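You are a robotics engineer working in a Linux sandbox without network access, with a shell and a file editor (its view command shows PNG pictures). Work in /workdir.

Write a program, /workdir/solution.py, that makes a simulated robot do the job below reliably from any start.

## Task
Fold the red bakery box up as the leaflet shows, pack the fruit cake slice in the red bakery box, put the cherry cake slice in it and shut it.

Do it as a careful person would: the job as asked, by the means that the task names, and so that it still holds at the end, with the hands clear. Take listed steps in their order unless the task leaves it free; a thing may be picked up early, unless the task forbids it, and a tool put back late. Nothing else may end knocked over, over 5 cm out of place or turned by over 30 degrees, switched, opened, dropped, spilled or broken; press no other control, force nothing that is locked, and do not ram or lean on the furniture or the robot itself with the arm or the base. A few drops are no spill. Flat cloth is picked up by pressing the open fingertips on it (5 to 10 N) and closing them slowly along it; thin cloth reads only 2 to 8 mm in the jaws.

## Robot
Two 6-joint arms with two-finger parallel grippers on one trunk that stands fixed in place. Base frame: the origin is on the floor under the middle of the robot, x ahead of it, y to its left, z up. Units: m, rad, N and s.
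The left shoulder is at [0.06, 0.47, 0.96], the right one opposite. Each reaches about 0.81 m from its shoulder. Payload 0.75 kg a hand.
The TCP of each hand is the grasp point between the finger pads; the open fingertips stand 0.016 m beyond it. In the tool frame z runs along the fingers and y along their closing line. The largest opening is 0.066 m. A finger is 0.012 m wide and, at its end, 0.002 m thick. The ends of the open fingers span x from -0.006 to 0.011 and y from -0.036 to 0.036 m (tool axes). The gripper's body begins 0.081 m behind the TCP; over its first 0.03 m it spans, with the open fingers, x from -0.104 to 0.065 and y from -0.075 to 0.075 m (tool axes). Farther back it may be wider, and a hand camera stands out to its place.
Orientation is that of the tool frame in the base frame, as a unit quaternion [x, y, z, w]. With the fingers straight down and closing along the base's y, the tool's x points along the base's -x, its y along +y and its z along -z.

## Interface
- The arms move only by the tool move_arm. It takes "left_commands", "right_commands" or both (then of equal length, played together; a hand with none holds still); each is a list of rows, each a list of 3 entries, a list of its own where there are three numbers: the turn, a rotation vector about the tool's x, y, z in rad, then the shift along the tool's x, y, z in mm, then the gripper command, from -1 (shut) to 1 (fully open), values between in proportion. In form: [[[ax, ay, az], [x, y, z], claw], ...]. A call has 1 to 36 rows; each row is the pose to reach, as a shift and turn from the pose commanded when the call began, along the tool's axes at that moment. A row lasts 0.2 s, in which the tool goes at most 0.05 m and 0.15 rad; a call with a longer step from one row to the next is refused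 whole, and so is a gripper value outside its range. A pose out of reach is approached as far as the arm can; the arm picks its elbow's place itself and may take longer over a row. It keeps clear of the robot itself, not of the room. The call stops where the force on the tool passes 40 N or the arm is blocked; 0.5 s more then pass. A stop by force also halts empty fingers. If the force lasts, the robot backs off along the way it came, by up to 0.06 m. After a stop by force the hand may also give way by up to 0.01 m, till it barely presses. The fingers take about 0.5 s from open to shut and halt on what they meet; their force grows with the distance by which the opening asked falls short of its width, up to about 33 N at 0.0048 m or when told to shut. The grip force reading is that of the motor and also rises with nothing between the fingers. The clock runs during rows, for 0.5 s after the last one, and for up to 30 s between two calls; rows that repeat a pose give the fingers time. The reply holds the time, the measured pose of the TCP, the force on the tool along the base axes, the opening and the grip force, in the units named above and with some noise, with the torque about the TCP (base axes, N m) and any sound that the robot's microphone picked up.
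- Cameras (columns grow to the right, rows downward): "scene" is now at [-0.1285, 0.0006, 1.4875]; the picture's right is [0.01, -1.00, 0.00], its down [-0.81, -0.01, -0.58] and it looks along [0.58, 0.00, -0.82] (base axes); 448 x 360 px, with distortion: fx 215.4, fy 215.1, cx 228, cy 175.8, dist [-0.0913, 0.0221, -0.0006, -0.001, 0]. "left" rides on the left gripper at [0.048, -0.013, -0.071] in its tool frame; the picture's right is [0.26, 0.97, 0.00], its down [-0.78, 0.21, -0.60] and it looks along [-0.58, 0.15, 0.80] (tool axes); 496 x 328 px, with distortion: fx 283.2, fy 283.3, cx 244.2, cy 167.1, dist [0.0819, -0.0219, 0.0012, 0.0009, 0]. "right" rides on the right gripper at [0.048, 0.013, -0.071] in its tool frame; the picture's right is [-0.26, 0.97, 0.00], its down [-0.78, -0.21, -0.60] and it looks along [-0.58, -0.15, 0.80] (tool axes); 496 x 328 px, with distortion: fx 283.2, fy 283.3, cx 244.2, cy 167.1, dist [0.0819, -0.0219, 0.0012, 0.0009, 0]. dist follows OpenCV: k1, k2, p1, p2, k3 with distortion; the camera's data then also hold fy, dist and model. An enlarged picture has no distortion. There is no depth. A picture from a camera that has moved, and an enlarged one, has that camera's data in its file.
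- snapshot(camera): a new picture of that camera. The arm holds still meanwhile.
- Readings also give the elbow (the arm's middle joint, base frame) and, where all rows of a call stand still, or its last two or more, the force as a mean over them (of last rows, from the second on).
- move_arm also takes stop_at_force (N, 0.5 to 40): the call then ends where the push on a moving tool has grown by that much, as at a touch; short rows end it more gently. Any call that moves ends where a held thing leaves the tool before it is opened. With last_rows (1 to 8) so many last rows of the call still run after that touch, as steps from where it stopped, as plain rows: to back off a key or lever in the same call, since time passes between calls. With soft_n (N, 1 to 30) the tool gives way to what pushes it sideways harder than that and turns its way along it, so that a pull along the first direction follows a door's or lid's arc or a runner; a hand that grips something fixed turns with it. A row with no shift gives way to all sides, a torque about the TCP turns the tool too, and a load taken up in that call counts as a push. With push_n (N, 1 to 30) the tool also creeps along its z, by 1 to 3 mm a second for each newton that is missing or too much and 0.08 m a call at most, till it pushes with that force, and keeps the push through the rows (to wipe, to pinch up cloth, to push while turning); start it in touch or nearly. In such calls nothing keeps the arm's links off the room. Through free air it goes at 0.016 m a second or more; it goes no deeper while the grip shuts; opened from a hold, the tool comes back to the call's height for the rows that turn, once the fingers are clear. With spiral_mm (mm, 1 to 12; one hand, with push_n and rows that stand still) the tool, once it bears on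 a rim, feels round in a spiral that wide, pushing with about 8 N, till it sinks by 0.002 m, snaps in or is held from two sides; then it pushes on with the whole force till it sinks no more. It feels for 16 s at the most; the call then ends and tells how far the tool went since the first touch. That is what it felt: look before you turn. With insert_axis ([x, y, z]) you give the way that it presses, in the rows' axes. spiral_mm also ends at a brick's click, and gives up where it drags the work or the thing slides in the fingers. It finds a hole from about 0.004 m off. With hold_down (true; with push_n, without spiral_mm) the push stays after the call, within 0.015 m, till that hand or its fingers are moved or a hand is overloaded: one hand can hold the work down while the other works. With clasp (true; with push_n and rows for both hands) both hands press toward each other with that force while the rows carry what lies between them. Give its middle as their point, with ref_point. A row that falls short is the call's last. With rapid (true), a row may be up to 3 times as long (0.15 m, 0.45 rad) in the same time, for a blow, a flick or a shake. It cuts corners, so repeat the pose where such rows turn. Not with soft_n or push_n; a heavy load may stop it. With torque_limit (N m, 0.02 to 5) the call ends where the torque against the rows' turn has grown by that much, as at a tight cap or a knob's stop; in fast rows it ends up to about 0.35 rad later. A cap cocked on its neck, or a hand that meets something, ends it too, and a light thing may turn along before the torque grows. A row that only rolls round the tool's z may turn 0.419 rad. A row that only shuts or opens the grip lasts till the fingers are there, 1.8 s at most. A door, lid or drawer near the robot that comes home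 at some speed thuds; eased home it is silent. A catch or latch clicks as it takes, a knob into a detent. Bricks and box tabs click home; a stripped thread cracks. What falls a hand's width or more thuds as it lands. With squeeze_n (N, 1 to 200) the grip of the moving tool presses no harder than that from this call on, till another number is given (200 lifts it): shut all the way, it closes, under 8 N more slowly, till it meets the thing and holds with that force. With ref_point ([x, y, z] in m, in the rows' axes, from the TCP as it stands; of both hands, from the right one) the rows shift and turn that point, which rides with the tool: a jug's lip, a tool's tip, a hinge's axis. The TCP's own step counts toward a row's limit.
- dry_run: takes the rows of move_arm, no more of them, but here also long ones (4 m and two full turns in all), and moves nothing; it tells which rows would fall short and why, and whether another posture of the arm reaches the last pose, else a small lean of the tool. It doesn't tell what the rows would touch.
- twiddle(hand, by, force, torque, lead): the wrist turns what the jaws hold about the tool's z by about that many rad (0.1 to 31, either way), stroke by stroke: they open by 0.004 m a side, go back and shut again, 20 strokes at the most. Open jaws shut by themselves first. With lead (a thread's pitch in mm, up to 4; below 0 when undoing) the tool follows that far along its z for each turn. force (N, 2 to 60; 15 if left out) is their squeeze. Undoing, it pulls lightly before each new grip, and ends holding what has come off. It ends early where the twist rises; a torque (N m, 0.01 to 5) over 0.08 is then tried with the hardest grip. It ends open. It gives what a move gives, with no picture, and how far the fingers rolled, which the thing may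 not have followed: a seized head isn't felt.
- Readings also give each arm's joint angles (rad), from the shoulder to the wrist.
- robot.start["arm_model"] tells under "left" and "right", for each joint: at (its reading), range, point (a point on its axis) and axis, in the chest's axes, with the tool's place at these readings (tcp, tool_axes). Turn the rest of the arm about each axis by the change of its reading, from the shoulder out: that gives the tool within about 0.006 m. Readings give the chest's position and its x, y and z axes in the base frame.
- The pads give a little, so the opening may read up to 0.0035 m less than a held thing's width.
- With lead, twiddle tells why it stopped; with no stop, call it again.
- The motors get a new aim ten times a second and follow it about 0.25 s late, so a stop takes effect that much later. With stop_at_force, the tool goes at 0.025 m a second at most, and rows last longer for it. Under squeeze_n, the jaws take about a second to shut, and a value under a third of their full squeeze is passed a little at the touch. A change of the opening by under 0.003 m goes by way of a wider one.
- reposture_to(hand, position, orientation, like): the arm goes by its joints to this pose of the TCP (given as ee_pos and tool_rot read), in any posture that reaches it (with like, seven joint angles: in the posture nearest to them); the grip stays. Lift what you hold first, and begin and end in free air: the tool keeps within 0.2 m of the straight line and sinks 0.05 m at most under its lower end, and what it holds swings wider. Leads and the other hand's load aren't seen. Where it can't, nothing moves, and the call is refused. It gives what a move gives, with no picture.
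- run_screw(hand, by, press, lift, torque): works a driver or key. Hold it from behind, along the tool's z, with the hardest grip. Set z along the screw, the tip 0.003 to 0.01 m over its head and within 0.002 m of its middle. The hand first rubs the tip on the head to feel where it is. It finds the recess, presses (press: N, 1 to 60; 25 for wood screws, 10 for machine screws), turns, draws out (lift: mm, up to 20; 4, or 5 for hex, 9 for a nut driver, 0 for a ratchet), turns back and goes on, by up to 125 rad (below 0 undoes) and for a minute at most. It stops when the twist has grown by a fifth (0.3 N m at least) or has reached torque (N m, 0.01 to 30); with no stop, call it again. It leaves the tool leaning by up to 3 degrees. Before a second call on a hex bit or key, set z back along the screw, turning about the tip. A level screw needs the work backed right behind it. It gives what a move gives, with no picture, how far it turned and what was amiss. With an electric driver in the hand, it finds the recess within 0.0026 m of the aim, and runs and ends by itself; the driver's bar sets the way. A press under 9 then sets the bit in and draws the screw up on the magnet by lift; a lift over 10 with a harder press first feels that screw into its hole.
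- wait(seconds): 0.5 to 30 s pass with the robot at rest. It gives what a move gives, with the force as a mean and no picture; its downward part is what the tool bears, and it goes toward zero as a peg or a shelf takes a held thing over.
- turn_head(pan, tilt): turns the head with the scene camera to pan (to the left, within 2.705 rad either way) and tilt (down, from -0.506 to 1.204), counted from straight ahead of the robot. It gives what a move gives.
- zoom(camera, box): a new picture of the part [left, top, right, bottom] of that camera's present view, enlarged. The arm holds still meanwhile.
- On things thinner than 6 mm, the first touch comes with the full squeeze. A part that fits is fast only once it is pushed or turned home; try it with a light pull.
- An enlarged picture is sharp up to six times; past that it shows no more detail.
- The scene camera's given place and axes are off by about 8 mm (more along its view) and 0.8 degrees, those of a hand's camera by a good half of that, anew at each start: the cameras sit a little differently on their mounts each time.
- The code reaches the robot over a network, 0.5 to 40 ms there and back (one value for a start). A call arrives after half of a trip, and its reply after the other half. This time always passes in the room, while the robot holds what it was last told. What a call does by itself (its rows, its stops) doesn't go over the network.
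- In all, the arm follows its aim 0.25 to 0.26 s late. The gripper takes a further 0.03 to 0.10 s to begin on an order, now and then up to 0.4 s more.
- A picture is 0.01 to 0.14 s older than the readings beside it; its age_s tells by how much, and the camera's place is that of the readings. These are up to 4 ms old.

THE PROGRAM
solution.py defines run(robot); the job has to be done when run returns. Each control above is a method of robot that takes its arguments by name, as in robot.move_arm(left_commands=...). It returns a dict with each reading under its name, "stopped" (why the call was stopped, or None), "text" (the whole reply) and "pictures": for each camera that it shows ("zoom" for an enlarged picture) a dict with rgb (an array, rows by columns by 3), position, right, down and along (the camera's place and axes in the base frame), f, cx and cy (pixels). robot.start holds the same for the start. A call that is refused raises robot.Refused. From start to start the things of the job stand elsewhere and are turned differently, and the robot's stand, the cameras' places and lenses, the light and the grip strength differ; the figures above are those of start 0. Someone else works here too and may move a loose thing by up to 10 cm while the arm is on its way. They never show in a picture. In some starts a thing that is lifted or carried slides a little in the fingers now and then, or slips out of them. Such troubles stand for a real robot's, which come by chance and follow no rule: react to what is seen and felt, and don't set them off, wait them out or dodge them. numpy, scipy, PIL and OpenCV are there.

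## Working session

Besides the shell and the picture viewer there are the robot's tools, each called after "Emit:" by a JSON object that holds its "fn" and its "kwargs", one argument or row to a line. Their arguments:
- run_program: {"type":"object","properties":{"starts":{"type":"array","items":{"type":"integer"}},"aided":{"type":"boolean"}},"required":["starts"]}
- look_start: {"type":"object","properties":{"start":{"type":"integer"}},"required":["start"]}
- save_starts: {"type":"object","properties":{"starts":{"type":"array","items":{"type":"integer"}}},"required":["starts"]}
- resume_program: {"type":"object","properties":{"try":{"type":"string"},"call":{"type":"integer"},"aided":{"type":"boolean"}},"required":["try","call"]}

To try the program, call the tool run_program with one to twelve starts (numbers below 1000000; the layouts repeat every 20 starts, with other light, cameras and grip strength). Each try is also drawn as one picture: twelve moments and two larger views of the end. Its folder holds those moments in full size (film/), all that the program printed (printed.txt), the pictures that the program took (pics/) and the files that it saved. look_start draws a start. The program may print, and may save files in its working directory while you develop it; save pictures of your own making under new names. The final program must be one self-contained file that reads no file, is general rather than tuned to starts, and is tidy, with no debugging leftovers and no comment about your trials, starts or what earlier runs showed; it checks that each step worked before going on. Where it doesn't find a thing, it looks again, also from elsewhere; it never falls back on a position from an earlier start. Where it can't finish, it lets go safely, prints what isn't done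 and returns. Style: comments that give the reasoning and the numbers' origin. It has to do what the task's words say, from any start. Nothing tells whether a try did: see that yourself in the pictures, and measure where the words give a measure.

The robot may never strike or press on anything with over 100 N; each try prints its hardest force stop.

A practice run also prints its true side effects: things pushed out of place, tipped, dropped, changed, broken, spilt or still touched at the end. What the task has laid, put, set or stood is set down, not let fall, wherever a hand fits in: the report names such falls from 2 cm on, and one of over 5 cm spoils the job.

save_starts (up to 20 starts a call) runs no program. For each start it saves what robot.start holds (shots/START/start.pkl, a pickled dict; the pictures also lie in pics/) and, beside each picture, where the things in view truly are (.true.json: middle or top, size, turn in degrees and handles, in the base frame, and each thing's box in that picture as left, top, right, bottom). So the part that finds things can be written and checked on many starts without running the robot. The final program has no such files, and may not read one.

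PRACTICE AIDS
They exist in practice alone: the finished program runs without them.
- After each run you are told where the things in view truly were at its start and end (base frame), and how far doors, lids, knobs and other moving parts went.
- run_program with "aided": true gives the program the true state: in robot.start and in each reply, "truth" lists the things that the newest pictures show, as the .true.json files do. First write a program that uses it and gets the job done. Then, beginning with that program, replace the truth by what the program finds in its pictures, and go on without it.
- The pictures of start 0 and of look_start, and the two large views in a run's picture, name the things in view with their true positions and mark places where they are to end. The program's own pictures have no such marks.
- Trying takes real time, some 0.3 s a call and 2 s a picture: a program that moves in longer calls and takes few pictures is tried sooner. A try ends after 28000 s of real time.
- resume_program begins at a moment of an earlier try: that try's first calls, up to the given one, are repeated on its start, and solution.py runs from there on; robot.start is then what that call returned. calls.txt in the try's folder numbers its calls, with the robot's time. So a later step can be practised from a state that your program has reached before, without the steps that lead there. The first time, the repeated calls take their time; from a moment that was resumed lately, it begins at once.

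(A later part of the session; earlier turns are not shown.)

```bash
cd /workdir; sed -n 330,407p src/g_paths.py; sed -n 585,729p src/h_job.py
```

```text
            return Way(p, R, -1, angles, (kind, 'board'), -UP * push)

        yield tilt / 50 + abs(swing) / 100 + upright / 80, (
            [way(0, 45), way(0, 5)] + [way(share, 0, 6) for share in (0, .5, 1)] + [way(1, 45)])


def stand_states(angles):
    """The states while the lid is pushed upright by its flap, waypoint for waypoint."""
    steps = ((52, 13, 3), (64, 19, 6), (72, 25, 8)) + ((78, 32, 9),) * 4
    return [angles] * 3 + [bent(angles, back=max(back, angles['back']), lid=max(lid, angles['lid']),
                                flap=angles['flap'] + flap) for back, lid, flap in steps]


def stand_paths(states):
    for R, x in product(orientations((30, 40, 48), range(210, 316, 15)), (-30, 0, 30)):
        yield abs(tilt_of(R) - 40) / 30 + abs(R[0, 2]) / 2 + abs(x) / 100, [
            pushing(state, 'flap', (x, 288), R, *clear, touch=('lid',))
            for state, clear in zip(states, [(18, 55), (16, 0)] + [()] * 8)]


def steady_paths(states):
    """The jaws hold the front wall till the lid stands, and lean out from under the flap as they leave."""
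    steps = ([(0, 36, -70.6, 88, 0), (0, 36, -70.6, 33, 0)] + [(0, 0, -70.6, 33, 8)] * 5
             + [(8, 40, -68, 35, 0), (32, 44, -70, 55, 0), (36, 44, -108, 100, 0)])
    for x, slant, flip, keep in product((0, -12, 12), range(-30, 31, 10), (1, -1), (0, 1)):
        yield abs(slant) / 40 + abs(x) / 60, [
            Way(np.array([x, y, z]), upright_tool(flip, lean, slant * (keep or not lean)), claw_for(width), state,
                FRONT_WALL, -UP * push) for (lean, width, y, z, push), state in zip(steps, states)]


# Back, lid and flap, and the push on the flap. Its tip has to be inside the front wall when the lid is at 72.
TUCK = ((86, 36, 75, 1), (88, 48, 88, 3), (88, 58, 100, 4), (88, 66, 108, 4), (88, 72, 106, 3), (88, 78, 104, 2))


def press_ways(angles, x, R):
    """Shut fingers press the lid home, near its front edge."""
    shut, p = bent(angles, back=90, lid=90, flap=90), np.array([x, -42, 54 - (SHUT_FINGERS @ R[2]).min()])
    return [Way(p + UP * up, R, -1, state, ('lid', 'flap'), -UP * push)
            for up, state, push in ((52, angles, 0), (28, angles, 0), (0, shut, 7), (0, shut, 7), (55, shut, 0))]


def press_paths(angles):
    for R in orientations((0, 12, 24, 36)):
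        yield tilt_of(R) / 40, press_ways(angles, 0, R)


def tuck_paths(angles):
    """With the jaws astride the flap's crease, the front finger presses the flap in while the rear one brings the
    lid down."""
    states = [bent(angles, back=back, lid=lid, flap=flap) for back, lid, flap, _ in TUCK]
    for x, slant, lean, flip in product((-25, 0, 25), range(-30, 31, 10), (18, 26), (1, -1)):
        R = upright_tool(flip, lean, slant)

        def way(state, push=0., up=0., off=0.):
            p = on_panel(state, 'flap', x, 288, -CARD / 2 - 1 - off) + R[:, 1] * flip * 16 + UP * up
            return Way(p, R, claw_for(32), state, ('flap', 'lid') + FRONT_WALL, inward(state, 'flap') * push)

        yield abs(slant) / 40 + abs(x) / 60, (
            [way(angles, 0, 45), way(angles, 0, 14), way(angles, 1), way(angles, 1)]
            + [way(state, step[3]) for state, step in zip(states, TUCK)]
            + [way(states[-1], 0, 4, 9), way(states[-1], 0, 40, 9)] + press_ways(states[-1], x, R))


def backstop_paths(states):
    """Shut fingers stand behind the back wall, or the tuck would push the box away."""
    for R in orientations((15, 25, 35), range(225, 316, 15)):
        fingers = SHUT_FINGERS @ R.T
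        y = 75.5 - fingers[fingers[:, 2] < 26, 1].min()

        def way(state, off=0., up=0., push=0.):
            p = np.array([0, y + off + 51 * np.cos(rad(state['back'])), 28 + up])
            return Way(p, R, -1, state, ('back', 'lid'), np.array([0, -push, 0]))

        yield abs(tilt_of(R) - 25) / 30 + abs(R[0, 2]), (
            [way(states[0], 30, 50)] * 3 + [way(states[3], 8)] + [way(state, push=2) for state in states[4:9]]
            + [way(state, 2) for state in states[9:-1]] + [way(states[-1], 25, 60)])


        self.slices[kind] = np.r_[placed(option.ways[6].p, self.world.pose)[:2], 0], CARD

    def shut(self):
        angles, planner = self.world.angles(), self.planner
        if angles['back'] + angles['lid'] > 158:  # the flap is in, and the lid only wants pressing home
            paths = Paths(press_paths(angles))
            self.do(self.prepare_alone(lambda: paths, 'lid'), 1, None)
        else:
            states = stand_states(angles)
            tucks = list(tuck_paths(states[-1]))
            families = [Paths(paths) for paths in (stand_paths(states), steady_paths(states), tucks,
                                                   backstop_paths([way.angles for way in tucks[0][1]]))]

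            def choose():
                stands, steadies, tucks, backstops = [planner.options(HANDS, paths, .3) for paths in families]
                cost, (tuck, stand) = planner.pair(tucks, stands, upto=3)
                first, (_, steady) = planner.pair([stand], steadies, together=True)
                last, (_, backstop) = planner.pair([tuck], backstops, together=True)
                return (cost + first - stand.cost + last - tuck.cost) / 2, (stand, steady, tuck, backstop)

            self.close_lid(*self.arrange(choose, states[2:], 'lid', 4.))
        self.park()
        self.wait(3)  # a lid that is going to creep open does so now
        self.worker = None
        self.world.expect({name: angles[name] for name in ('back', 'lid', 'flap')}, 5)
        self.measure(('back', 'lid', 'flap'), bent(angles, back=88, lid=89, flap=90), loose=True)

    def close_lid(self, stand, steady, tuck, backstop):
        self.worker = tuck
        self.let_go()
        self.ready(stand, steady)
        self.check_box()
        self.look(stand.hand, steady.hand)
        self.do(steady, 1, 2)
        self.grip(steady.hand, -1)
        self.do(steady, 2, 3)
        self.do(stand, 1, 7)
        self.do(steady, 7, None)
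        last = stand.ways[-1]
        self.world.expect({name: last.angles[name] for name in ('back', 'lid', 'flap')}, 5)
        # The tucking hand takes the lid over, and the other one goes round behind the box.
        self.ready(tuck)
        self.do(tuck, 1, 3)
        self.follow({stand.hand: [last._replace(p=last.p - last.R[:, 2] * 35)]})
        self.ready(backstop)
        self.do(backstop, 3, 4)
        for i in range(4, len(tuck.ways)):  # one at a time, so that the soft arms keep up
            self.follow({option.hand: option.ways[i:i + 1] for option in (tuck, backstop)})
        self.world.expect({'back': 88, 'lid': 89, 'flap': 90}, 5)

    # The order of work

    def steps(self):
        """Each step's name, the test of its being done, what to do till it is, and how often."""
        def over(**least):
            return lambda: all(self.world.angles()[name] > angle for name, angle in least.items())

        def noted(name):
            return lambda: name in self.done

        def shut():
            angles = self.world.angles()
            return angles['back'] > 80 and angles['back'] + angles['lid'] > 174

        yield 'finding the box', noted('begin'), self.begin, 3
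        for name in SIDES[::1 if self.world.pose[2] > .3 else -1]:  # the side that is easier to reach comes first
            yield f'raising {name}', over(**{name: 68}), partial(self.raise_side, name), 14
        for name in FRONT_EARS:
            yield f'folding {name}', over(**{name: 60}), partial(self.fold_ear, name), 4
        yield 'raising the front wall', over(front=30, top=17), self.raise_front, 10
        yield 'locking the front wall', noted('lock'), self.lock_front, 5
        for name in BACK_EARS:
            yield f'folding {name}', over(**{name: 60}), partial(self.fold_ear, name), 4
        yield 'raising the back wall', over(back=25), self.raise_back, 4
        yield 'creasing the lid', noted('lean'), self.lean_lid, 3
        for name in WINGS:
            yield f'folding {name}', over(**{name: 86}), partial(self.fold_wing, name), 6
        yield 'folding the flap', over(flap=35), self.fold_flap, 5
        for kind in ('fruit', 'cherry'):
            yield f'packing the {kind} cake slice', noted(kind), partial(self.pack, kind), 7
        yield 'shutting the box', shut, self.shut, 5

    def clear_hands(self):
        """Lets go of everything, backs each hand out along its fingers and parks it."""
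        self.holder = self.worker = None
        self.let_go()
        for hand in HANDS:
            p, R = self.tips(hand)
            claw = max(self.claw[hand], claw_for(24)) if self.width(hand) > 1 else self.claw[hand]
            if p[2] < 200:
                self.goal.pop(hand, None)
                with suppress(Stuck):
                    self.follow({hand: [Way(p - R[:, 2] * away, R, claw, None) for away in (2, 4, 50)]})
        try:
            self.park()
        except Stuck:  # no way is known to be free: straight up is the likeliest
            lines = {h: joint_line(h, [q, q - [0, .3, 0, 0, 0, 0]]) for h, q in self.q.items()}
            self.play({h: [(q, self.claw[h], ZERO) for q in line] for h, line in lines.items()})
            self.park()

    def recover(self):
        """After an upset nothing is taken on trust: the box, its loose creases and the room are seen afresh."""
        self.clear_hands()
        if 'begin' not in self.done:
            return
        self.world.box_may_have_moved(6)
        self.find_box(48)
        angles = self.world.angles()
        if 'lock' in self.done:
            groups = [('back', 'lid', 'flap')] + [(name,) for name in (WINGS if angles['back'] > 25 else BACK_EARS)]
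        else:
            groups = [(name,) for name in SIDES + FRONT_EARS] + [('front', 'roll')]
        for creases in groups:
            self.measure(creases, self.world.angles())
        self.see_room(self.snapshot('scene'))

    def work(self, name, finished, action, tries):
        self.planner.failed, reason = [], 'it did not take'
        for _ in range(tries):
            if finished() and 'lock lost' not in self.done:
                return
            try:
                (self.lock_front if 'lock lost' in self.done else action)()
            except Stuck as trouble:
                reason = str(trouble)
                print(f'{name}: {reason}')
                self.recover()
            if self.worker:
                self.planner.failed.append(self.worker)
        if not finished() or 'lock lost' in self.done:
            raise Stuck(reason)


def run(robot):
    job = Job(robot)
    steps = job.steps()
    for name, *step in steps:
        try:
            job.work(name, *step)
        except (Stuck, robot.Refused) as trouble:
            with suppress(Stuck, robot.Refused):
                job.clear_hands()
            print(f'Not done: {name} ({trouble}); nor', ', '.join(later[0] for later in steps) or 'anything else')
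            return
        print('Done:', name)
```

```bash
cd /workdir/runs/093_start0; python ../../dev/mont.py 4 0.8 s_436.jpg s_439.jpg s_442.jpg s_445.jpg s_448.jpg s_451.jpg s_460.jpg s_464.jpg s_467.jpg s_470.jpg s_474.jpg s_477.jpg; ls /workdir/pics/m.png pics/m.png 2>/dev/null; cat ../../dev/mont.py
```

```text
/workdir/pics/m.png
import sys,glob
from PIL import Image, ImageDraw
# usage: mont.py cols scale files...
cols=int(sys.argv[1]); sc=float(sys.argv[2]); fs=sys.argv[3:]
ims=[Image.open(f).convert('RGB') for f in fs]
w=int(max(i.width for i in ims)*sc); h=int(max(i.height for i in ims)*sc)
W=Image.new('RGB',(w*cols,h*((len(ims)+cols-1)//cols)))
for i,(f,im) in enumerate(zip(fs,ims)):
    im=im.resize((int(im.width*sc),int(im.height*sc)),Image.LANCZOS); ImageDraw.Draw(im).text((3,3),f.split('/')[-1][:-4],fill=(0,255,0)); W.paste(im,((i%cols)*w,(i//cols)*h))
W.save('/workdir/pics/m.png')
```

View /workdir/pics/m.png

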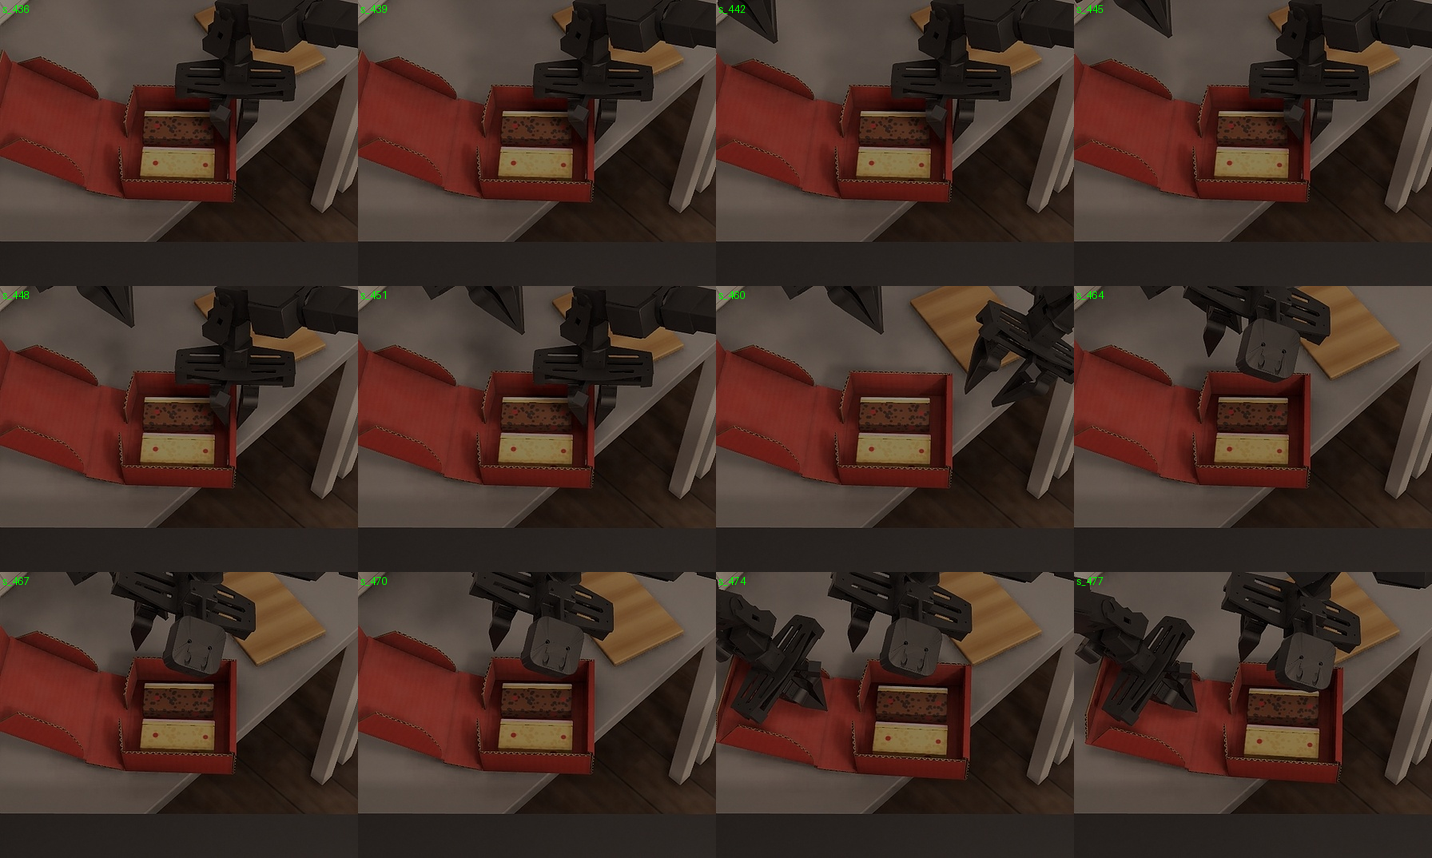

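```bash
cd /workdir/runs/093_start0; ls pics | grep -E "43[4-9]|44[0-4]" | head -20; sed -n 1,24p ../../src/g_paths.py; grep -n "def follow" -A48 ../../src/f_rig.py
```

```text
# --------------------------------------------------------------------------------------------- the hands' paths

# Each function yields (cost, waypoints) for the ways in which one hand could do a thing. Creased card springs back
# to about 0.6 of its bend beyond the first 12 degrees, so a panel that is to stand upright is bent to about 140.

def upright_tool(flip, lean=0., slant=0.):
    """Fingers down and closing along y, leaning towards +y and slanting about their closing line."""
    return rx(rad(lean)) @ tool_frame(-UP, [0, flip, 0]) @ ry(rad(slant * flip))


def touching(angles, name, x, y, R):
    """The place of the tips at which the shut fingers just touch a panel's outer face."""
    Q, t = frames(angles)[name]
    points = SHUT_FINGERS @ (Q.T @ R).T + [x, y, 0]
    depths = points[outside(RIMS[name], points) < 0, 2]
    return Q @ [x, y, -CARD / 2 - (depths.max() if len(depths) else 0)] + t


def pushing(angles, name, xy, R, off=0., away=0., touch=()):
    """Shut fingers on a panel's outer face, or `off` it and `away` along the tool."""
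    return Way(touching(angles, name, *xy, R) - inward(angles, name) * off - R[:, 2] * away, R, -1, angles,
               (name,) + touch)


131:    def follow(self, ways, shift=20., turn=.13, firm=False):
132-        """Straight lines through each hand's waypoints; two hands pass theirs together."""
133-        at = {h: Way(*(self.goal.get(h) or self.tips(h)), self.claw[h], None, force=self.force[h]) for h in ways}
134-        q, paths = dict(self.q), {h: [] for h in ways}
135-        for step in zip(*ways.values()):
136-            to = dict(zip(ways, step))
137-            count = int(max(max(spans(at[h], to[h], shift, turn), norm(to[h].force - at[h].force) / 8) for h in ways))
138-            for h, t in product(ways, np.linspace(0, 1, count + 2)[1:]):
139-                a, b = at[h], to[h]
140-                q[h] = self.world.joints(h, *blend(a, b, t), q[h])
141-                paths[h].append((q[h], a.claw + (b.claw - a.claw) * t, a.force + (b.force - a.force) * t))
142-            at = to
143-        self.goal.update({h: at[h][:2] for h in ways})
144-        self.play(paths, firm)
145-
146-    def do(self, option, first, last, **pace):
147-        self.follow({option.hand: option.ways[first:last]}, **pace)
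148-
149-    def grip(self, hand, claw, **limits):
150-        self.send({hand: [(*self.command[hand], claw)]}, **limits)
151-
152-    def travel(self, goals):
153-        """Through free air to each hand's (joints, claw): at once if the arms keep apart, else one by one."""
154-        planner, orders = self.planner, [list(goals.items()), list(goals.items())[::-1]]
155-        if len(goals) == 2:  # where each hand is in the other's way, one is parked first
156-            orders += [[(hand, (PARKED[hand], goal[1])), first, (hand, goal)] for first, (hand, goal) in orders]
157-        for order in orders:
158-            at, legs = {h: (self.aim[h], self.claw[h]) for h in HANDS}, []
159-            for h, (q, claw) in order:
160-                line = planner.route(h, at[h][0], q, (at[h][1], claw), planner.spheres(OTHER[h], *at[OTHER[h]]))
161-                if line is None:
162-                    break
163-                legs.append({h: [(x, claw, ZERO) for x in line]})
164-                at[h] = q, claw
165-            else:
166-                break
167-        else:
168-            raise Stuck('no free way for the arms')
169-        if len(legs) == 2:
170-            both = {**legs[0], **legs[1]}
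171-            if all(apart(*[planner.spheres(h, *path[min(i, len(path) - 1)][:2]) for h, path in both.items()]) > 20
172-                   for i in range(max(map(len, both.values())))):
173-                legs = [both]
174-        for leg in legs:
175-            for h in leg:
176-                self.goal.pop(h, None)
177-            self.play(leg)
178-
179-    def ready(self, *options, parked=()):
```

```bash
cd /workdir/runs/093_start0; ls pics | sed -n 1,16p; sed -n 420,446p calls.txt | cut -c1-140; cat ../../src/b_card.py | sed -n 1,110p
```

```text
466_scene.json
466_scene.png
468_zoom.json
468_zoom.png
469_left.json
469_left.png
470_right.json
470_right.png
472_scene.json
472_scene.png
473_zoom.json
473_zoom.png
476_scene.json
476_scene.png
477_zoom.json
477_zoom.png
420 564.1 s zoom
421 567.3 s move_arm
422 567.4 s snapshot
423 567.5 s snapshot
424 571.0 s move_arm
425 571.1 s zoom
426 571.2 s snapshot
427 571.3 s snapshot
428 572.5 s move_arm
429 572.5 s snapshot
430 572.6 s zoom
431 573.5 s move_arm
432 574.5 s move_arm
433 574.5 s snapshot
434 574.5 s zoom
435 575.7 s move_arm
436 575.7 s snapshot
437 575.8 s zoom
438 576.5 s move_arm
439 576.5 s snapshot
440 576.6 s zoom
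441 578.5 s move_arm
442 578.6 s snapshot
443 578.6 s zoom
444 579.8 s move_arm
445 579.8 s snapshot
446 579.8 s zoom
# ------------------------------------------------------------------------------------------------------ things

# Sizes measured in pictures of the things as they lie on the table.
CARD = 3.
BOARD, SLICE = (130, 190, 10), (100, 48, 20)

Panel = namedtuple('Panel', 'parent hinge axis outline')


def mirrored(points):
    return [(-x, y) for x, y in points]


def symmetric(points):
    return points + mirrored(points)[::-1]


def pair_of(name, parents, hinge, axis, outline):
    return {name + 'R': Panel(parents[0], hinge, axis, outline),
            name + 'L': Panel(parents[-1], (-hinge[0], hinge[1]), (axis[0], -axis[1]), mirrored(outline))}


# The flat blank. A crease's angle is 0 when flat and 90 in the finished box. The front wall is double: 'top' is
# the strip along its upper edge, and 'inner' the layer whose tabs click into the floor.
SIDES, FRONT_EARS, BACK_EARS, WINGS = [(n + 'R', n + 'L') for n in ('side', 'front ear', 'back ear', 'wing')]
PANELS = {
    'floor': Panel(None, (0, 0), (1, 0), symmetric([(76.5, -74), (76.5, 74)])),
    **pair_of('side', ['floor'], (76.5, 0), (0, -1), [(76.5, -70.7), (127.8, -70.7), (127.8, 70.7), (76.5, 70.7)]),
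    **pair_of('front ear', SIDES, (0, -70.7), (-1, 0),
              [(80, -70.7), (80, -130.3), (116.5, -130.3), (126.3, -111.5), (126.3, -70.7)]),
    **pair_of('back ear', SIDES, (0, 70.7), (1, 0),
              [(80, 70.7), (80, 129.3), (116.5, 129.3), (126.3, 110), (126.3, 70.7)]),
    'front': Panel('floor', (0, -74), (-1, 0), symmetric([(78, -74), (78, -125.2)])),
    'top': Panel('front', (0, -125.2), (-1, 0), symmetric([(74.5, -125.2), (74.5, -132)])),
    'inner': Panel('top', (0, -132), (-1, 0), symmetric([(74, -132), (71.3, -181.2)])),
    'back': Panel('floor', (0, 74), (1, 0), symmetric([(77.5, 74), (77.5, 125.2)])),
    'lid': Panel('back', (0, 125.2), (1, 0), symmetric([(72.5, 125.2), (72.5, 263.2)])),
    **pair_of('wing', ['lid'], (72, 0), (0, -1),
              [(72, 131.5), (80, 133.7), (88, 138.7), (96, 146.7), (104, 157), (116, 178), (116, 239.5), (72, 257)]),
    'flap': Panel('lid', (0, 263.2), (1, 0), symmetric([(68, 263.2), (56.5, 307)]))}
NAMES = list(PANELS)
CREASES = NAMES[1:]
RIMS = {name: half_planes(panel.outline) for name, panel in PANELS.items()}
FLAT = dict.fromkeys(CREASES, 0.)
FRONT_WALL = ('front', 'top', 'inner') + FRONT_EARS


def family(name):
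    """A panel and all that hangs on it."""
    return (name,) + tuple(m for child in CREASES if PANELS[child].parent == name for m in family(child))


def moved_by(creases):
    return [name for name in NAMES if any(name in family('top' if c == 'roll' else c) for c in creases)]


def bent(angles, **new):
    """Angles with some changed. 'roll' stands for the two creases along the front wall's top, which bend as one."""
    if 'roll' in new:
        new['top'] = new['inner'] = new.pop('roll') / 2
    return {**angles, **new}


def angle_of(angles, name):
    return angles['top'] + angles['inner'] if name == 'roll' else angles[name]


def between_states(first, last, count):
    return [{k: first[k] + (last[k] - first[k]) * t for k in first} for t in np.linspace(0, 1, count)]


def exact_frames(angles):
    """For each panel the turn and shift that take the flat blank (z = 0 in mid card) into the box frame."""
    found = {'floor': (np.eye(3), UP * CARD / 2)}
    for name in CREASES:
        parent, hinge, axis, _ = PANELS[name]
        R, t = found[parent]
        Q = rx(rad(angles[name]) * axis[0]) if axis[0] else ry(rad(angles[name]) * axis[1])
        o = np.array([*hinge, 0.])
        found[name] = R @ Q, t + R @ (o - Q @ o)
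    return found


@lru_cache(2000)
def kept_frames(values):
    return exact_frames(dict(zip(CREASES, values)))


def frames(angles):
    return kept_frames(tuple(round(angles[name], 1) for name in CREASES))


def on_panel(angles, name, x, y, z=0.):
    R, t = frames(angles)[name]
    return R @ [x, y, z] + t


def inward(angles, name):
    """The way in which a panel moves as it is folded further."""
    return frames(angles)[name][0][:, 2]


def card_polygons(angles, names=NAMES):
    found = frames(angles)
    return [np.array(PANELS[n].outline) @ found[n][0][:, :2].T + found[n][1] for n in names]


def edge_samples():
    """Points every 4 mm along the blank's cut edges: panel, x, y and the outward direction."""
    rows = []
```

```bash
cd /workdir; sed -n 1,330p src/h_job.py
```

```text
# ------------------------------------------------------------------------------------------------------ the job

# Places (x, y, degrees) where both arms reach the box well for each kind of step; the search begins there.
GOOD_PLACE = {'sideR': (395, 125, 25), 'sideL': (405, 100, 18), 'front': (380, 100, 4), 'lid': (370, 80, 0),
              'pack': (360, 30, 0)}
TABLE_VIEW = ((200, -520), (860, 640), 4.)  # all of the table that an arm could reach, and the scale to draw it at


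class Job(Rig):

    def __init__(self, robot):
        super().__init__(robot)
        self.holder = self.worker = self.board = None  # the options that the hands are at; the board's pose
        self.sprung = {}  # the angle that a side, held upright in the jaws, will spring back to
        self.slices = {}  # the pose and the height of the ground of each slice that has been seen
        self.done = set()  # steps that leave nothing to be measured later

    # Finding things

    def begin(self):
        """Finds the flat box and the room, and learns each arm's errors from two views of the box."""
        for hand in HANDS:
            self.calibrate(hand, self.robot.start['pictures'][hand])
        picture = self.robot.start['pictures']['scene']
        for pan in (None, 0, .35, -.35):
            if pan:
                self.take(self.robot.turn_head(pan=pan, tilt=.95))
            if pan is not None:
                picture = self.snapshot('scene')
                self.scene = {k: v for k, v in picture.items() if k != 'rgb'}
            view = TopView(self.world.camera('scene', picture), *TABLE_VIEW)
            self.world.x[BOX], seen, belied = view.find_box(FLAT, np.r_[view.xy.mean((0, 1)), 0], 180)
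            if pan is None:
                self.see_room(picture)
                self.park()
            elif seen > .5 and belied < .15:
                break
        else:
            raise Stuck('the flat box is not in view')
        self.look('scene')
        for first, spots in ((True, ((20, 90), (0, -70))), (False, ((60, -20), (-60, -30)))):
            options = [self.planner.options([h], survey_paths(FLAT, spot), 0) for h, spot in zip(HANDS, spots)]
            try:
                options = self.planner.pair(*options, together=True, least=40)[1]
            except Stuck:
                options = [self.planner.best(options[0] or options[1])]
            self.ready(*options, parked=set(HANDS) - {o.hand for o in options})
            self.check_box()
            for option in options:
                name, shot, q = self.picture(option.hand)
                if first:
                    self.calibrate(name, shot)
                self.world.fit(name, shot, q, 15)
        self.look('scene')
        self.see_room(picture)
        self.done.add('begin')

    def park(self):
        self.ready(parked=HANDS)

    def see_room(self, picture):
        view, blocks = TopView(self.world.camera('scene', picture), *TABLE_VIEW), self.planner.blocks
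        known = view.cover(card_polygons(self.world.angles()), self.world.pose)
        board, seen, _ = view.find_board()
        if seen > .4:
            self.board = board
            blocks['board'] = Block(footprint(BOARD, board), BOARD[2] + SLICE[2] * ('packing' not in self.done), 0)
            known |= view.cover([cuboid((*BOARD[:2], 30))], board)
        self.planner.table = view.find_table(known)
        leaflet = view.find_leaflet(known)
        if leaflet is not None:
            blocks['leaflet'] = Block(leaflet, 300, .25)  # a card on a stand that leans back by 14 degrees

    def find_box(self, span=24, sure=False, or_else=None):
        """Looks for the box near its place, and gives how far off it was.

        `sure` keeps that place unless the picture belies it. `or_else` is another state that the box may be in."""
        world, picture = self.world, self.picture('scene', 85)
        pose, angles = world.pose, world.angles()
        view = TopView(world.camera(*picture), pose[:2] - 360, pose[:2] + 420, 2.5)
        here, other = [view.card[view.cover(card_polygons(state), pose)] for state in (angles, or_else or angles)]
        if other.sum() > 1.2 * here.sum() + 100:
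            world.expect({name: angle for name, angle in or_else.items() if angle != angles[name]}, 8)
            here = other
        found, seen, belied = view.find_box(world.angles(), pose, span)
        change = pose_change(relative(pose, found))
        if sure and (here < 0).mean() < belied + .06:
            return 0.
        if change > 8 and seen > .2:
            world.x[BOX] = found
            world.box_may_have_moved(6)
            self.goal.clear()
        world.fit(*picture)
        return change

    def check_box(self):
        if self.find_box(sure=True) > 15:
            raise Displaced('the box has been moved')

    def clear_view(self, panels, states):
        """A scene picture of these panels in any of these states. A hand that hides them is taken away."""
        points = np.vstack([outline(state)[edges_of(panels)] for state in states])
        for option in (self.worker, self.holder, None):
            picture = self.picture('scene')
            at = project(self.world.camera_in_box(*picture), points)
            if sample(robot_mask(picture[1]['rgb']), at[None], 0).mean() < .15:
                break
            if option is not self.worker:
                self.let_go()
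            self.ready(parked=[option.hand] if option else HANDS)
        return picture

    def measure(self, creases, expected, loose=False):
        """Measures the creases that a step has bent. `loose` says that no hand held the box meanwhile."""
        if self.sprung:
            self.let_go()
        world, before = self.world, self.world.angles()
        # Any panel that stands may have been nudged.
        world.P[ANGLES, ANGLES] += np.diag([4. * (before[name] > 20) for name in CREASES])
        world.box_may_have_moved(4)
        world.expect({n: a for n, a in expected.items() if a != before[n]}, 5)
        pictures = [self.picture(self.worker.hand)] if self.worker else []
        pictures.insert(0, self.clear_view(moved_by(creases), (before, expected)))
        self.find_box(sure=not loose, or_else=before)
        world.fit(*pictures[0], 20, moved_by(creases))
        best = best_angles([world.camera_in_box(*picture) for picture in pictures], before, expected, creases)
        world.expect({n: best[n] for c in creases for n in (('top', 'inner') if c == 'roll' else (c,))}, 4)
        if 'lock' in self.done:
            best = best_angles([world.camera_in_box(*pictures[0])], best, best, ('front', 'roll'))
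            if best['front'] < 68:
                self.done ^= {'lock', 'lock lost'}
                world.expect({name: best[name] for name in ('front', 'top', 'inner')}, 4)
                world.expect(dict.fromkeys(SIDES + FRONT_EARS, 82), 5)
        for picture in pictures:
            world.fit(*picture, 12)

    def in_box(self, pose):
        return relative(self.world.pose, pose)

    def find_slice(self, kind, near):
        """Looks for a slice near a place, then on all of the table, then from a hand's camera."""
        world = self.world
        for source in ('near', 'all', 'right', 'left'):
            if source in HANDS:
                try:
                    paths = survey_paths(world.angles(), self.in_box(np.r_[near, 0])[:2])
                    self.ready(self.planner.best(self.planner.options([source], paths, 0)), parked=[OTHER[source]])
                except Stuck:
                    continue
                camera = world.camera(source, self.snapshot(source), self.q[source])
            else:
                camera = world.camera('scene', self.zoom(near, 50 if source == 'near' else 130))
            view = TopView(camera, *(TABLE_VIEW[:2] if source == 'all' else (near - 160, near + 160)), 2.5, 25)
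            evidence, pose, z = view.cake(kind) * (outside(self.planner.table, view.xy) < 20), np.r_[near, 0], BOARD[2]
            for span, step in ((90, 10), (6, 3)):
                pose, seen, belied = view.search(evidence, [cuboid(SLICE, z)], pose, span, step)
                z = self.ground(pose)
            if seen > .4 and belied < .35:
                self.slices[kind] = fit_slice(camera, pose, z)[0], z
                self.planner.blocks[kind] = Block(footprint(SLICE, self.slices[kind][0]), z + SLICE[2], 0)
                return self.slices[kind]
        raise Stuck(f'the {kind} cake slice is not in view')

    def ground(self, pose):
        if self.board is not None and outside(footprint(BOARD, self.board), pose) < 0:
            return BOARD[2]
        return CARD * (outside(RIMS['floor'], self.in_box(pose)) < 0)

    # Holding and moving the box

    def bear(self, option, press):
        """Presses on the box's floor till the reading shows it; gives the force that had to be asked for."""
        hand, asked = option.hand, press
        for _ in range(3):
            self.follow({hand: [option.ways[2]._replace(force=-UP * asked)]})
            missing = press - self.borne(hand)
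            if missing < 3:
                break
            asked += min(1.2 * missing, 10)
        self.touched(hand, CARD)
        return asked

    def feel(self, hand, way, z):
        """Lowers the fingertips in small steps from where they should touch something at height z, till they do."""
        free = self.borne(hand)
        for depth in 1.8 * np.arange(1, 6):
            self.follow({hand: [way._replace(p=way.p - UP * depth, force=ZERO)]}, 5)
            if self.borne(hand) > max(free, 3) + 3:
                break
        self.touched(hand, z, opening(way.claw))

    def let_go(self):
        holder, self.holder = self.holder, None
        if holder:
            self.follow({holder.hand: holder.ways[2::-1]})
        self.world.expect(self.sprung, 3)
        self.sprung = {}

    def move_box(self, option):
        hand, ways, world = option.hand, option.ways, self.world
        self.let_go()
        self.ready(option, parked=[OTHER[hand]])
        self.check_box()
        self.look(hand)
        self.do(option, 1, 2)
        slid, force = ways[2].touch[0] == 'table', ZERO
        if slid:
            force = -UP * self.bear(option, 15) + unit(ways[5].p - ways[2].p) * 5
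        else:
            self.grip(hand, -1)
        p0, R0 = self.tips(hand)
        self.follow({hand: [way._replace(force=force) for way in ways[3:6]]}, 12, .08)
        p1, R1 = self.tips(hand)
        self.do(option, 6, None)
        turn = 0 if slid else rotvec(R1 @ R0.T)[2]
        world.x[BOX] += np.r_[(rz(world.pose[2]) @ (p1 - rz(turn) @ p0))[:2], turn]
        world.box_may_have_moved(8)
        self.goal.clear()
        self.find_box()
        self.look(hand)

    def places(self, good_place, rim):
        """Places with room for the box and a free way to them, those near the good one first."""
        planner, here, angles = self.planner, self.world.pose, self.world.angles()
        now, tried = outline(angles)[::2], []
        least = min(5, planner.room(here, now) - 3)
        turns = rad(np.arange(-20, 61, 6)) if standing_walls(angles) else [here[2]]
        grid = np.array(list(product(range(310, 480, 10), range(0, 240, 10), turns)))
        for pose in grid[np.argsort(pose_change(grid - [*good_place[:2], rad(good_place[2])]))]:
            if (all(pose_change(pose - other) > 24 for other in tried) and planner.room(pose, rim) > 10
                    and all(planner.room(here + (pose - here) * t, now) > least for t in (.2, .4, .6, .8))):
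                tried.append(pose)
                yield pose

    def arrange(self, choose, states, good_place, good=3.):
        """choose() gives a cost and the hands' options. Where these are poor, the box is moved to a better place."""
        world, planner, rim = self.world, self.planner, np.vstack([outline(state)[::2] for state in states])

        def rate(pose):
            kept, world.x[BOX] = world.pose, pose
            try:
                return choose()
            except Stuck:
                return np.inf, None
            finally:
                world.x[BOX] = kept

        for moves in range(4):
            here = world.pose
            cost, options = rate(here)
            cost = cost if planner.room(here, rim) > 3 else np.inf
            if cost < good + moves:
                return options
            least, lead = cost - .7, None
            for pose in islice(self.places(GOOD_PLACE[good_place], rim), 12):
                there = rate(pose)[0]
                if there < least:
                    paths = move_paths(world.angles(), relative(here, pose))
                    try:
                        lead = planner.best(planner.options(HANDS, paths, .5))
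                    except Stuck:
                        continue
                    least = there
                    if least < good - .3:
                        break
            if lead is None:
                break
            self.move_box(lead)
        options = rate(world.pose)[1]
        if options is None:
            raise Stuck('there is no place for the box at which the hands reach it')
        return options

    def prepare(self, paths, good_place, press=15., spots=FLOOR_SPOTS, walls=None, good=3., upto=None):
        """Chooses a working hand and a holding one, holds the box and brings the worker to its first waypoint."""
        planner, paths, here = self.planner, list(paths), self.world.pose
        states = [way.angles for way in paths[0][1][:upto]]
        states = [states[0], states[len(states) // 2], states[-3], states[-1]]
        if walls is None:  # a pull on a side wall can spring the lock, while jaws on the front wall keep it shut
            walls = ('front',) if 'lock' in self.done else standing_walls(states[0])
        if 'fruit' in self.done:
            spots = ()
        paths, holds = Paths(paths), Paths(hold_paths(spots, states, walls))

        def choose():
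            workers, old = planner.options(HANDS, paths), self.holder
            holders = planner.options({OTHER[option.hand] for option in workers}, holds, 0)
            if old and np.array_equal(self.world.pose, here) and (
                    old.ways[2].touch[0] in walls or any(norm(old.ways[2].p[:2] - xy) < 1 for _, xy in spots)):
                staying = old.ways[:2] + [old.ways[2]._replace(angles=state) for state in states]
                holders = planner.options([old.hand], [(-1., staying)], 0) + holders
            return planner.pair(workers, holders, upto=upto)

        worker, holder = self.arrange(choose, states, good_place, good)
        self.worker = worker
        if self.holder and holder.ways[1] is self.holder.ways[1]:
            self.ready(worker)
        else:
            self.let_go()
            self.ready(worker, holder)
            self.check_box()
            self.look(worker.hand, holder.hand)
            self.do(holder, 1, 2)
            self.holder = holder
            if holder.ways[2].touch[0] == 'table':
                self.bear(holder, press)
            else:
                self.grip(holder.hand, -1)
                self.follow({holder.hand: [holder.ways[2]._replace(force=-UP * 8)]})
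                self.sprung = {name: self.world.angles()[name] for name in SIDES if name in holder.ways[2].touch}
                self.world.expect(dict.fromkeys(self.sprung, 90), 2)
            self.world.box_may_have_moved(3)
        self.look(worker.hand)
        return worker

    def prepare_alone(self, make_paths, good_place, good=3.):
        """The same for one hand, with the other parked. The paths may depend on where the box is."""
        def choose():
            option = self.planner.best(self.planner.options(HANDS, make_paths(), .5))
            return option.cost, option

        worker = self.worker = self.arrange(choose, [self.world.angles()], good_place, good)
        self.let_go()
        self.ready(worker, parked=[OTHER[worker.hand]])
        self.check_box()
        return worker

    # Folding

    def pry(self, name):
```

```bash
cd /workdir; cat src/e_planner.py; sed -n 179,216p src/f_rig.py
```

```text
# ------------------------------------------------------------------------------------------------- the planner

# A waypoint in the box frame: fingertip pose, gripper command, the creases' angles at that moment, what the fingers
# may touch, the force to press with, and how far the box has been carried along.
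Way = namedtuple('Way', 'p R claw angles touch force carried', defaults=((), ZERO, None))
# Something to keep clear of: its outline, its height, and how far it draws back per mm of height.
Block = namedtuple('Block', 'planes top lean')


class Paths:
    """A family of hand paths (cost, waypoints) that would all do one job, stacked for testing them at once."""

    def __init__(self, paths):
        groups = {}
        for path in paths:
            groups.setdefault(len(path[1]), []).append(path)
        self.groups = [(group, np.array([[w.p for w in ways] for _, ways in group]),
                        np.array([[w.R for w in ways] for _, ways in group])) for group in groups.values()]


class Option:
    """A path that one arm reaches."""

    def __init__(self, cost, hand, ways, joints, rough):
        self.cost, self.hand, self.ways, self.joints, self.rough = cost, hand, ways, joints, rough
        self.spheres, self.gap = None, np.inf


def apart(first, second):
    return (cdist(first[:, :3], second[:, :3]) - first[:, 3:] - second[:, 3]).min()


def crowding(gap):
    return .12 * np.maximum(0, 25 - gap)


class Planner:
    """Chooses among paths and finds ways through free air. A cost of 1 is about 30 degrees of needless lean."""

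    def __init__(self, world):
        self.world, self.blocks, self.table, self.failed = world, {}, None, []

    def spheres(self, hand, q, claw, pose=None):
        """Hand and forearm as spheres in the box frame."""
        (p, R), (Rb, origin) = pose or self.world.tips(hand, q), self.world.box()
        shape = hand_spheres(round(opening(claw)))
        elbow = Rb.T @ (SHOULDER[hand] + rz(q[0]) @ ry(q[1]) @ UPPER_ARM - origin) * 1000
        wrist = p - R[:, 2] * (WRIST_TO_TCP * 1000 + TIP[2])
        forearm = np.c_[wrist + np.outer(np.linspace(.1, 1, 8), elbow - wrist), np.full(8, 30.)]
        return np.vstack([np.c_[shape[:, :3] @ R.T + p, shape[:, 3]], forearm])

    def distance(self, name, points):
        planes, top, lean = self.blocks[name]
        out, over = outside(planes, points) + lean * points[:, 2], points[:, 2] - top
        return np.hypot(np.maximum(out, 0), np.maximum(over, 0)) + np.minimum(np.maximum(out, over), 0)

    def room(self, pose, rim):
        """The clearance of the card's rim with the box at a pose. A flat lid may slide in under the trunk's top."""
        points = placed(rim, pose)
        return min([self.distance(name, points).min() for name in self.blocks]
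                   + [points[points[:, 2] > 60, 0].min(initial=999) - TRUNK_X - 15, -outside(self.table, pose) - 70])

    def gaps(self, spheres, angles, touch=(), carried_to=None):
        """An arm's clearance from each thing. The fingers are allowed a little closer than the rest."""
        n, centres, r = FINGER_SPHERES, spheres[:, :3], spheres[:, 3]
        base, low = placed(centres, self.world.pose), centres[:, 2] - r
        trunk = np.hypot(np.maximum(base[:, 0] - TRUNK_X, 0), np.maximum(base[:, 2] - TRUNK_Z, 0)) - r
        found = {'trunk': trunk.min() - 12, 'table': low[n:].min()}
        if 'table' not in touch:
            found['table'] = min(found['table'], low[:n].min() + 6)
        elif centres[:n, 2].min() < 10:
            found['table edge'] = -outside(self.table, base[:n][centres[:n, 2] < 10]).max() - 5
        for name in self.blocks:
            found[name] = (self.distance(name, base) - r)[n if name in touch else 0:].min()
        if carried_to is not None:
            centres = (centres - [*carried_to[:2], 0]) @ rz(carried_to[2])
        for name, (R, t) in frames(angles).items():
            if R[2, 2] < .9999 or t[2] > 2:  # a panel that lies flat counts as table
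                local = (centres - t) @ R
                gap = np.hypot(np.maximum(outside(RIMS[name], local), 0), local[:, 2]) - CARD / 2 - r
                found[name] = gap[n:].min() if name in touch else min(gap[n:].min(), gap[:n].min() + 3)
        return found

    def options(self, hands, paths, sight=1.):
        """The paths that an arm reaches, the best first. `sight` is the worth of having the card in view."""
        found, rim = [], outline(self.world.angles())[::4]
        # A margin from the stops, from the stretched elbow and from the straight wrist, where the arm is unsteady.
        low = np.maximum(Q_LOW + .12, [-9, -9, .5, -2.3, .25, -9])
        high = np.minimum(Q_HIGH - [.12, .06, .12, .12, .12, .12], [9, 9, 9, 2.3, 9, 9])
        for (group, P, R), hand in product((paths if isinstance(paths, Paths) else Paths(paths)).groups, hands):
            Q, mount = self.world.rough_joints(hand, P, R), self.world.mount[hand]
            reached = ((Q > low) & (Q < high)).all((1, 2)) & (np.abs(np.diff(Q, axis=1)).max((1, 2)) < 2.2)
            costs = (np.array([cost for cost, _ in group]) + 4 * np.maximum(0, .85 - Q[..., 2].min(1))
                     + 6 * np.maximum(0, Q[..., 1].max(1) - 1.08) + 3 * np.maximum(0, .6 - Q[..., 4].min(1))
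                     + np.abs(Q[..., 3::2]).max(1) @ [.3, .12])
            for tried in self.failed:  # what has just failed gives way to something a little different
                if tried.hand == hand:
                    costs += .35 * ((norm(P[:, 1] - tried.ways[1].p, axis=1) < 12)
                                    & (norm(R[:, 1] - tried.ways[1].R, axis=(1, 2)) < .15))
            for i in np.flatnonzero(reached):
                if sight:
                    x, y, z = (((rim - P[i, 1]) @ R[i, 1] + TIP - mount['position']) @ axes_of(mount)).T
                    seen = (z > 30) & (np.abs(x) < .8 * z) & (y > -.55 * z) & (y < .25 * z)
                    costs[i] += 2 * sight * np.exp(-np.minimum(1, 150 / z[seen]).sum() / 10)
                rough = ROUGH_HAND[:, :3] @ R[i].transpose(0, 2, 1) + P[i][:, None]
                found.append(Option(costs[i], hand, group[i][1], Q[i], rough))
        return sorted(found, key=lambda option: option.cost)

    def clear(self, option):
        """Whether an option keeps clear of the room and the box. A narrow passage adds to its cost."""
        if option.spheres is None:
            option.spheres = []
            for way, q in zip(option.ways[::-1], option.joints[::-1]):
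                spheres = self.spheres(option.hand, q, way.claw, (way.p, way.R))
                option.spheres.insert(0, spheres)
                option.gap = min(option.gap, *self.gaps(spheres, way.angles, way.touch, way.carried).values())
                if option.gap < 3:
                    break
            option.cost += .25 * max(0, 14 - option.gap)
        return option.gap >= 3

    def best(self, options):
        found = min(islice(filter(self.clear, options), 12), key=lambda option: option.cost, default=None)
        if found is None:
            raise Stuck('no hand reaches')
        return found

    def pair(self, firsts, seconds, together=False, least=8., upto=None):
        """The best two options of different hands that keep clear of each other, and their cost.

        The second stands at its last waypoint while the first passes its waypoints (`upto` so many), unless they
        move together."""
        best, limit, radii = None, 7., ROUGH_HAND[:, 3:] + ROUGH_HAND[:, 3]
        for hand in HANDS:
            others = [b for b in seconds if b.hand != hand]
            if not others:
                continue
            rough = np.array([b.rough if together else b.rough[-1:] for b in others])
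            costs = np.array([b.cost for b in others])
            for a in firsts:
                if a.hand != hand or a.cost + costs.min() > limit or not self.clear(a):
                    continue
                near = np.flatnonzero(a.cost + costs < limit)
                if not len(near):
                    continue
                gaps = np.min([cdist(rough[near, k * together].reshape(-1, 3), at).reshape(-1, *radii.shape) - radii
                               for k, at in enumerate(a.rough[:upto])], axis=(0, 2, 3))
                bounds, tries = np.where(gaps > least + 6, a.cost + costs[near] + crowding(gaps - 8), np.inf), 0
                for j in np.argsort(bounds):
                    b = others[near[j]]
                    if bounds[j] >= limit or tries > 12:
                        break
                    if not self.clear(b):
                        costs[near[j]] = np.inf
                        continue
                    tries += 1
                    gap = min(map(apart, a.spheres[:upto], b.spheres if together else repeat(b.spheres[-1])))
                    cost = a.cost + b.cost + crowding(gap)
                    if gap >= least and cost < limit:
                        best, limit = (a, b), cost - .1
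        if best is None:
            raise Stuck('no room for both hands')
        return limit, best

    def route(self, hand, start, goal, claws, other):
        """Joint angles from start to goal that keep clear of the room, the box and the other arm, or None."""
        angles = self.world.angles()

        def raised(q, height):
            p, R = forward(hand, q)
            new = inverse(hand, p + UP * height, R)
            fine = new[2] > .45 and new[4] > .2 and (np.abs(new) < Q_HIGH - .05)[3:].all()
            return new if fine and np.abs(new - q).max() < .9 else q - [0, height / .45, 0, 0, 0, 0]

        def backed(q):
            p, R = forward(hand, q)
            new = inverse(hand, p - R[:, 2] * .04, R)
            return new if np.abs(new - q).max() < .6 else q

        def gap(q, claw):
            spheres = self.spheres(hand, q, claw)
            return min(apart(spheres, other) - 5, *self.gaps(spheres, angles).values())

        if apart(self.spheres(hand, goal, claws[1]), other) < 6:
            return None
        first, last = gap(start, claws[0]), gap(goal, claws[1])
        detours = ([[], [raised(goal, .06)]] + [[raised(start, h), raised(goal, h)] for h in (.06, .12, .2)]
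                   + [[raised(start, h), PARKED[hand] - [0, lift, 0, 0, 0, 0], raised(goal, h)]
                      for lift in (0, .3) for h in (.08, .2)]
                   + [[backed(start), raised(backed(start), h), raised(backed(goal), h), backed(goal)]
                      for h in (.06, .15)])
        for margin, detour in product((20, 8, 0), detours):
            line = joint_line(hand, [start] + detour + [goal])
            # Near its ends the way can be no wider than it is there. The jaws take four rows to move.
            if all(gap(q, claw) > min(margin, first - 2 + 4 * i, last - 2 + 4 * (len(line) - i))
                   for i, q in enumerate(line[:-1], 1) for claw in set(claws[i > 4:])):
                return line
        return None


def joint_line(hand, corners):
    """Straight lines in joint space, in steps that fit a row."""
    line = []
    for a, b in zip(corners, corners[1:]):
        (p0, R0), (p1, R1) = forward(hand, a), forward(hand, b)
        count = int(max(norm(p1 - p0) / .04, norm(rotvec(R1 @ R0.T)) / .135, np.abs(b - a).max() / .15)) + 1
        line += list(np.linspace(a, b, count + 1)[1:])
    return line


    def ready(self, *options, parked=()):
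        """Brings hands to the first waypoints of their options, and parks others."""
        goals = {o.hand: (self.world.joints(o.hand, *o.ways[0][:2], o.joints[0]), o.ways[0].claw) for o in options}
        goals.update({h: (PARKED[h], 1.) for h in parked if np.abs(self.aim[h] - PARKED[h]).max() > .02})
        if goals:
            self.travel(goals)

    def touched(self, hand, z, width=0.):
        """Tells the filter that the lower fingertip rests on something z over the table."""
        corners = SHUT_FINGERS[:8] + np.outer(np.repeat([1, -1], 4), [0, width / 2, 0])
        self.world.felt(hand, self.q[hand], TIP + corners[np.argmin(corners @ self.tips(hand)[1][2])], z)

    def snapshot(self, name):
        return self.robot.snapshot(camera=name)['pictures'][name]

    def zoom(self, xy, half):
        """An enlarged picture of the scene, `half` pixels to either side of a place on the table."""
        size = np.array([half, .8 * half])
        middle = project(self.world.camera('scene', self.scene), np.r_[xy / 1000, TABLE + .02])
        middle = np.clip(middle, size, [447, 359] - size)
        box = np.r_[middle - size, middle + size].astype(int).tolist()
        return self.robot.zoom(camera='scene', box=box)['pictures']['zoom']

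    def picture(self, name, half=70):
        """A picture of the box, and the joints it was taken at."""
        if name == 'scene':
            return name, self.zoom(placed(np.array([0, 50, 0]), self.world.pose)[:2], half), None
        return name, self.snapshot(name), self.q[name]

    def look(self, *names):
        for name in names:
            self.world.fit(*self.picture(name))

    def calibrate(self, hand, picture):
        p, R = read_pose(self.reply, hand)
        self.world.mount[hand] = fit_mount(seen_from(picture, R, p), self.width(hand))
```

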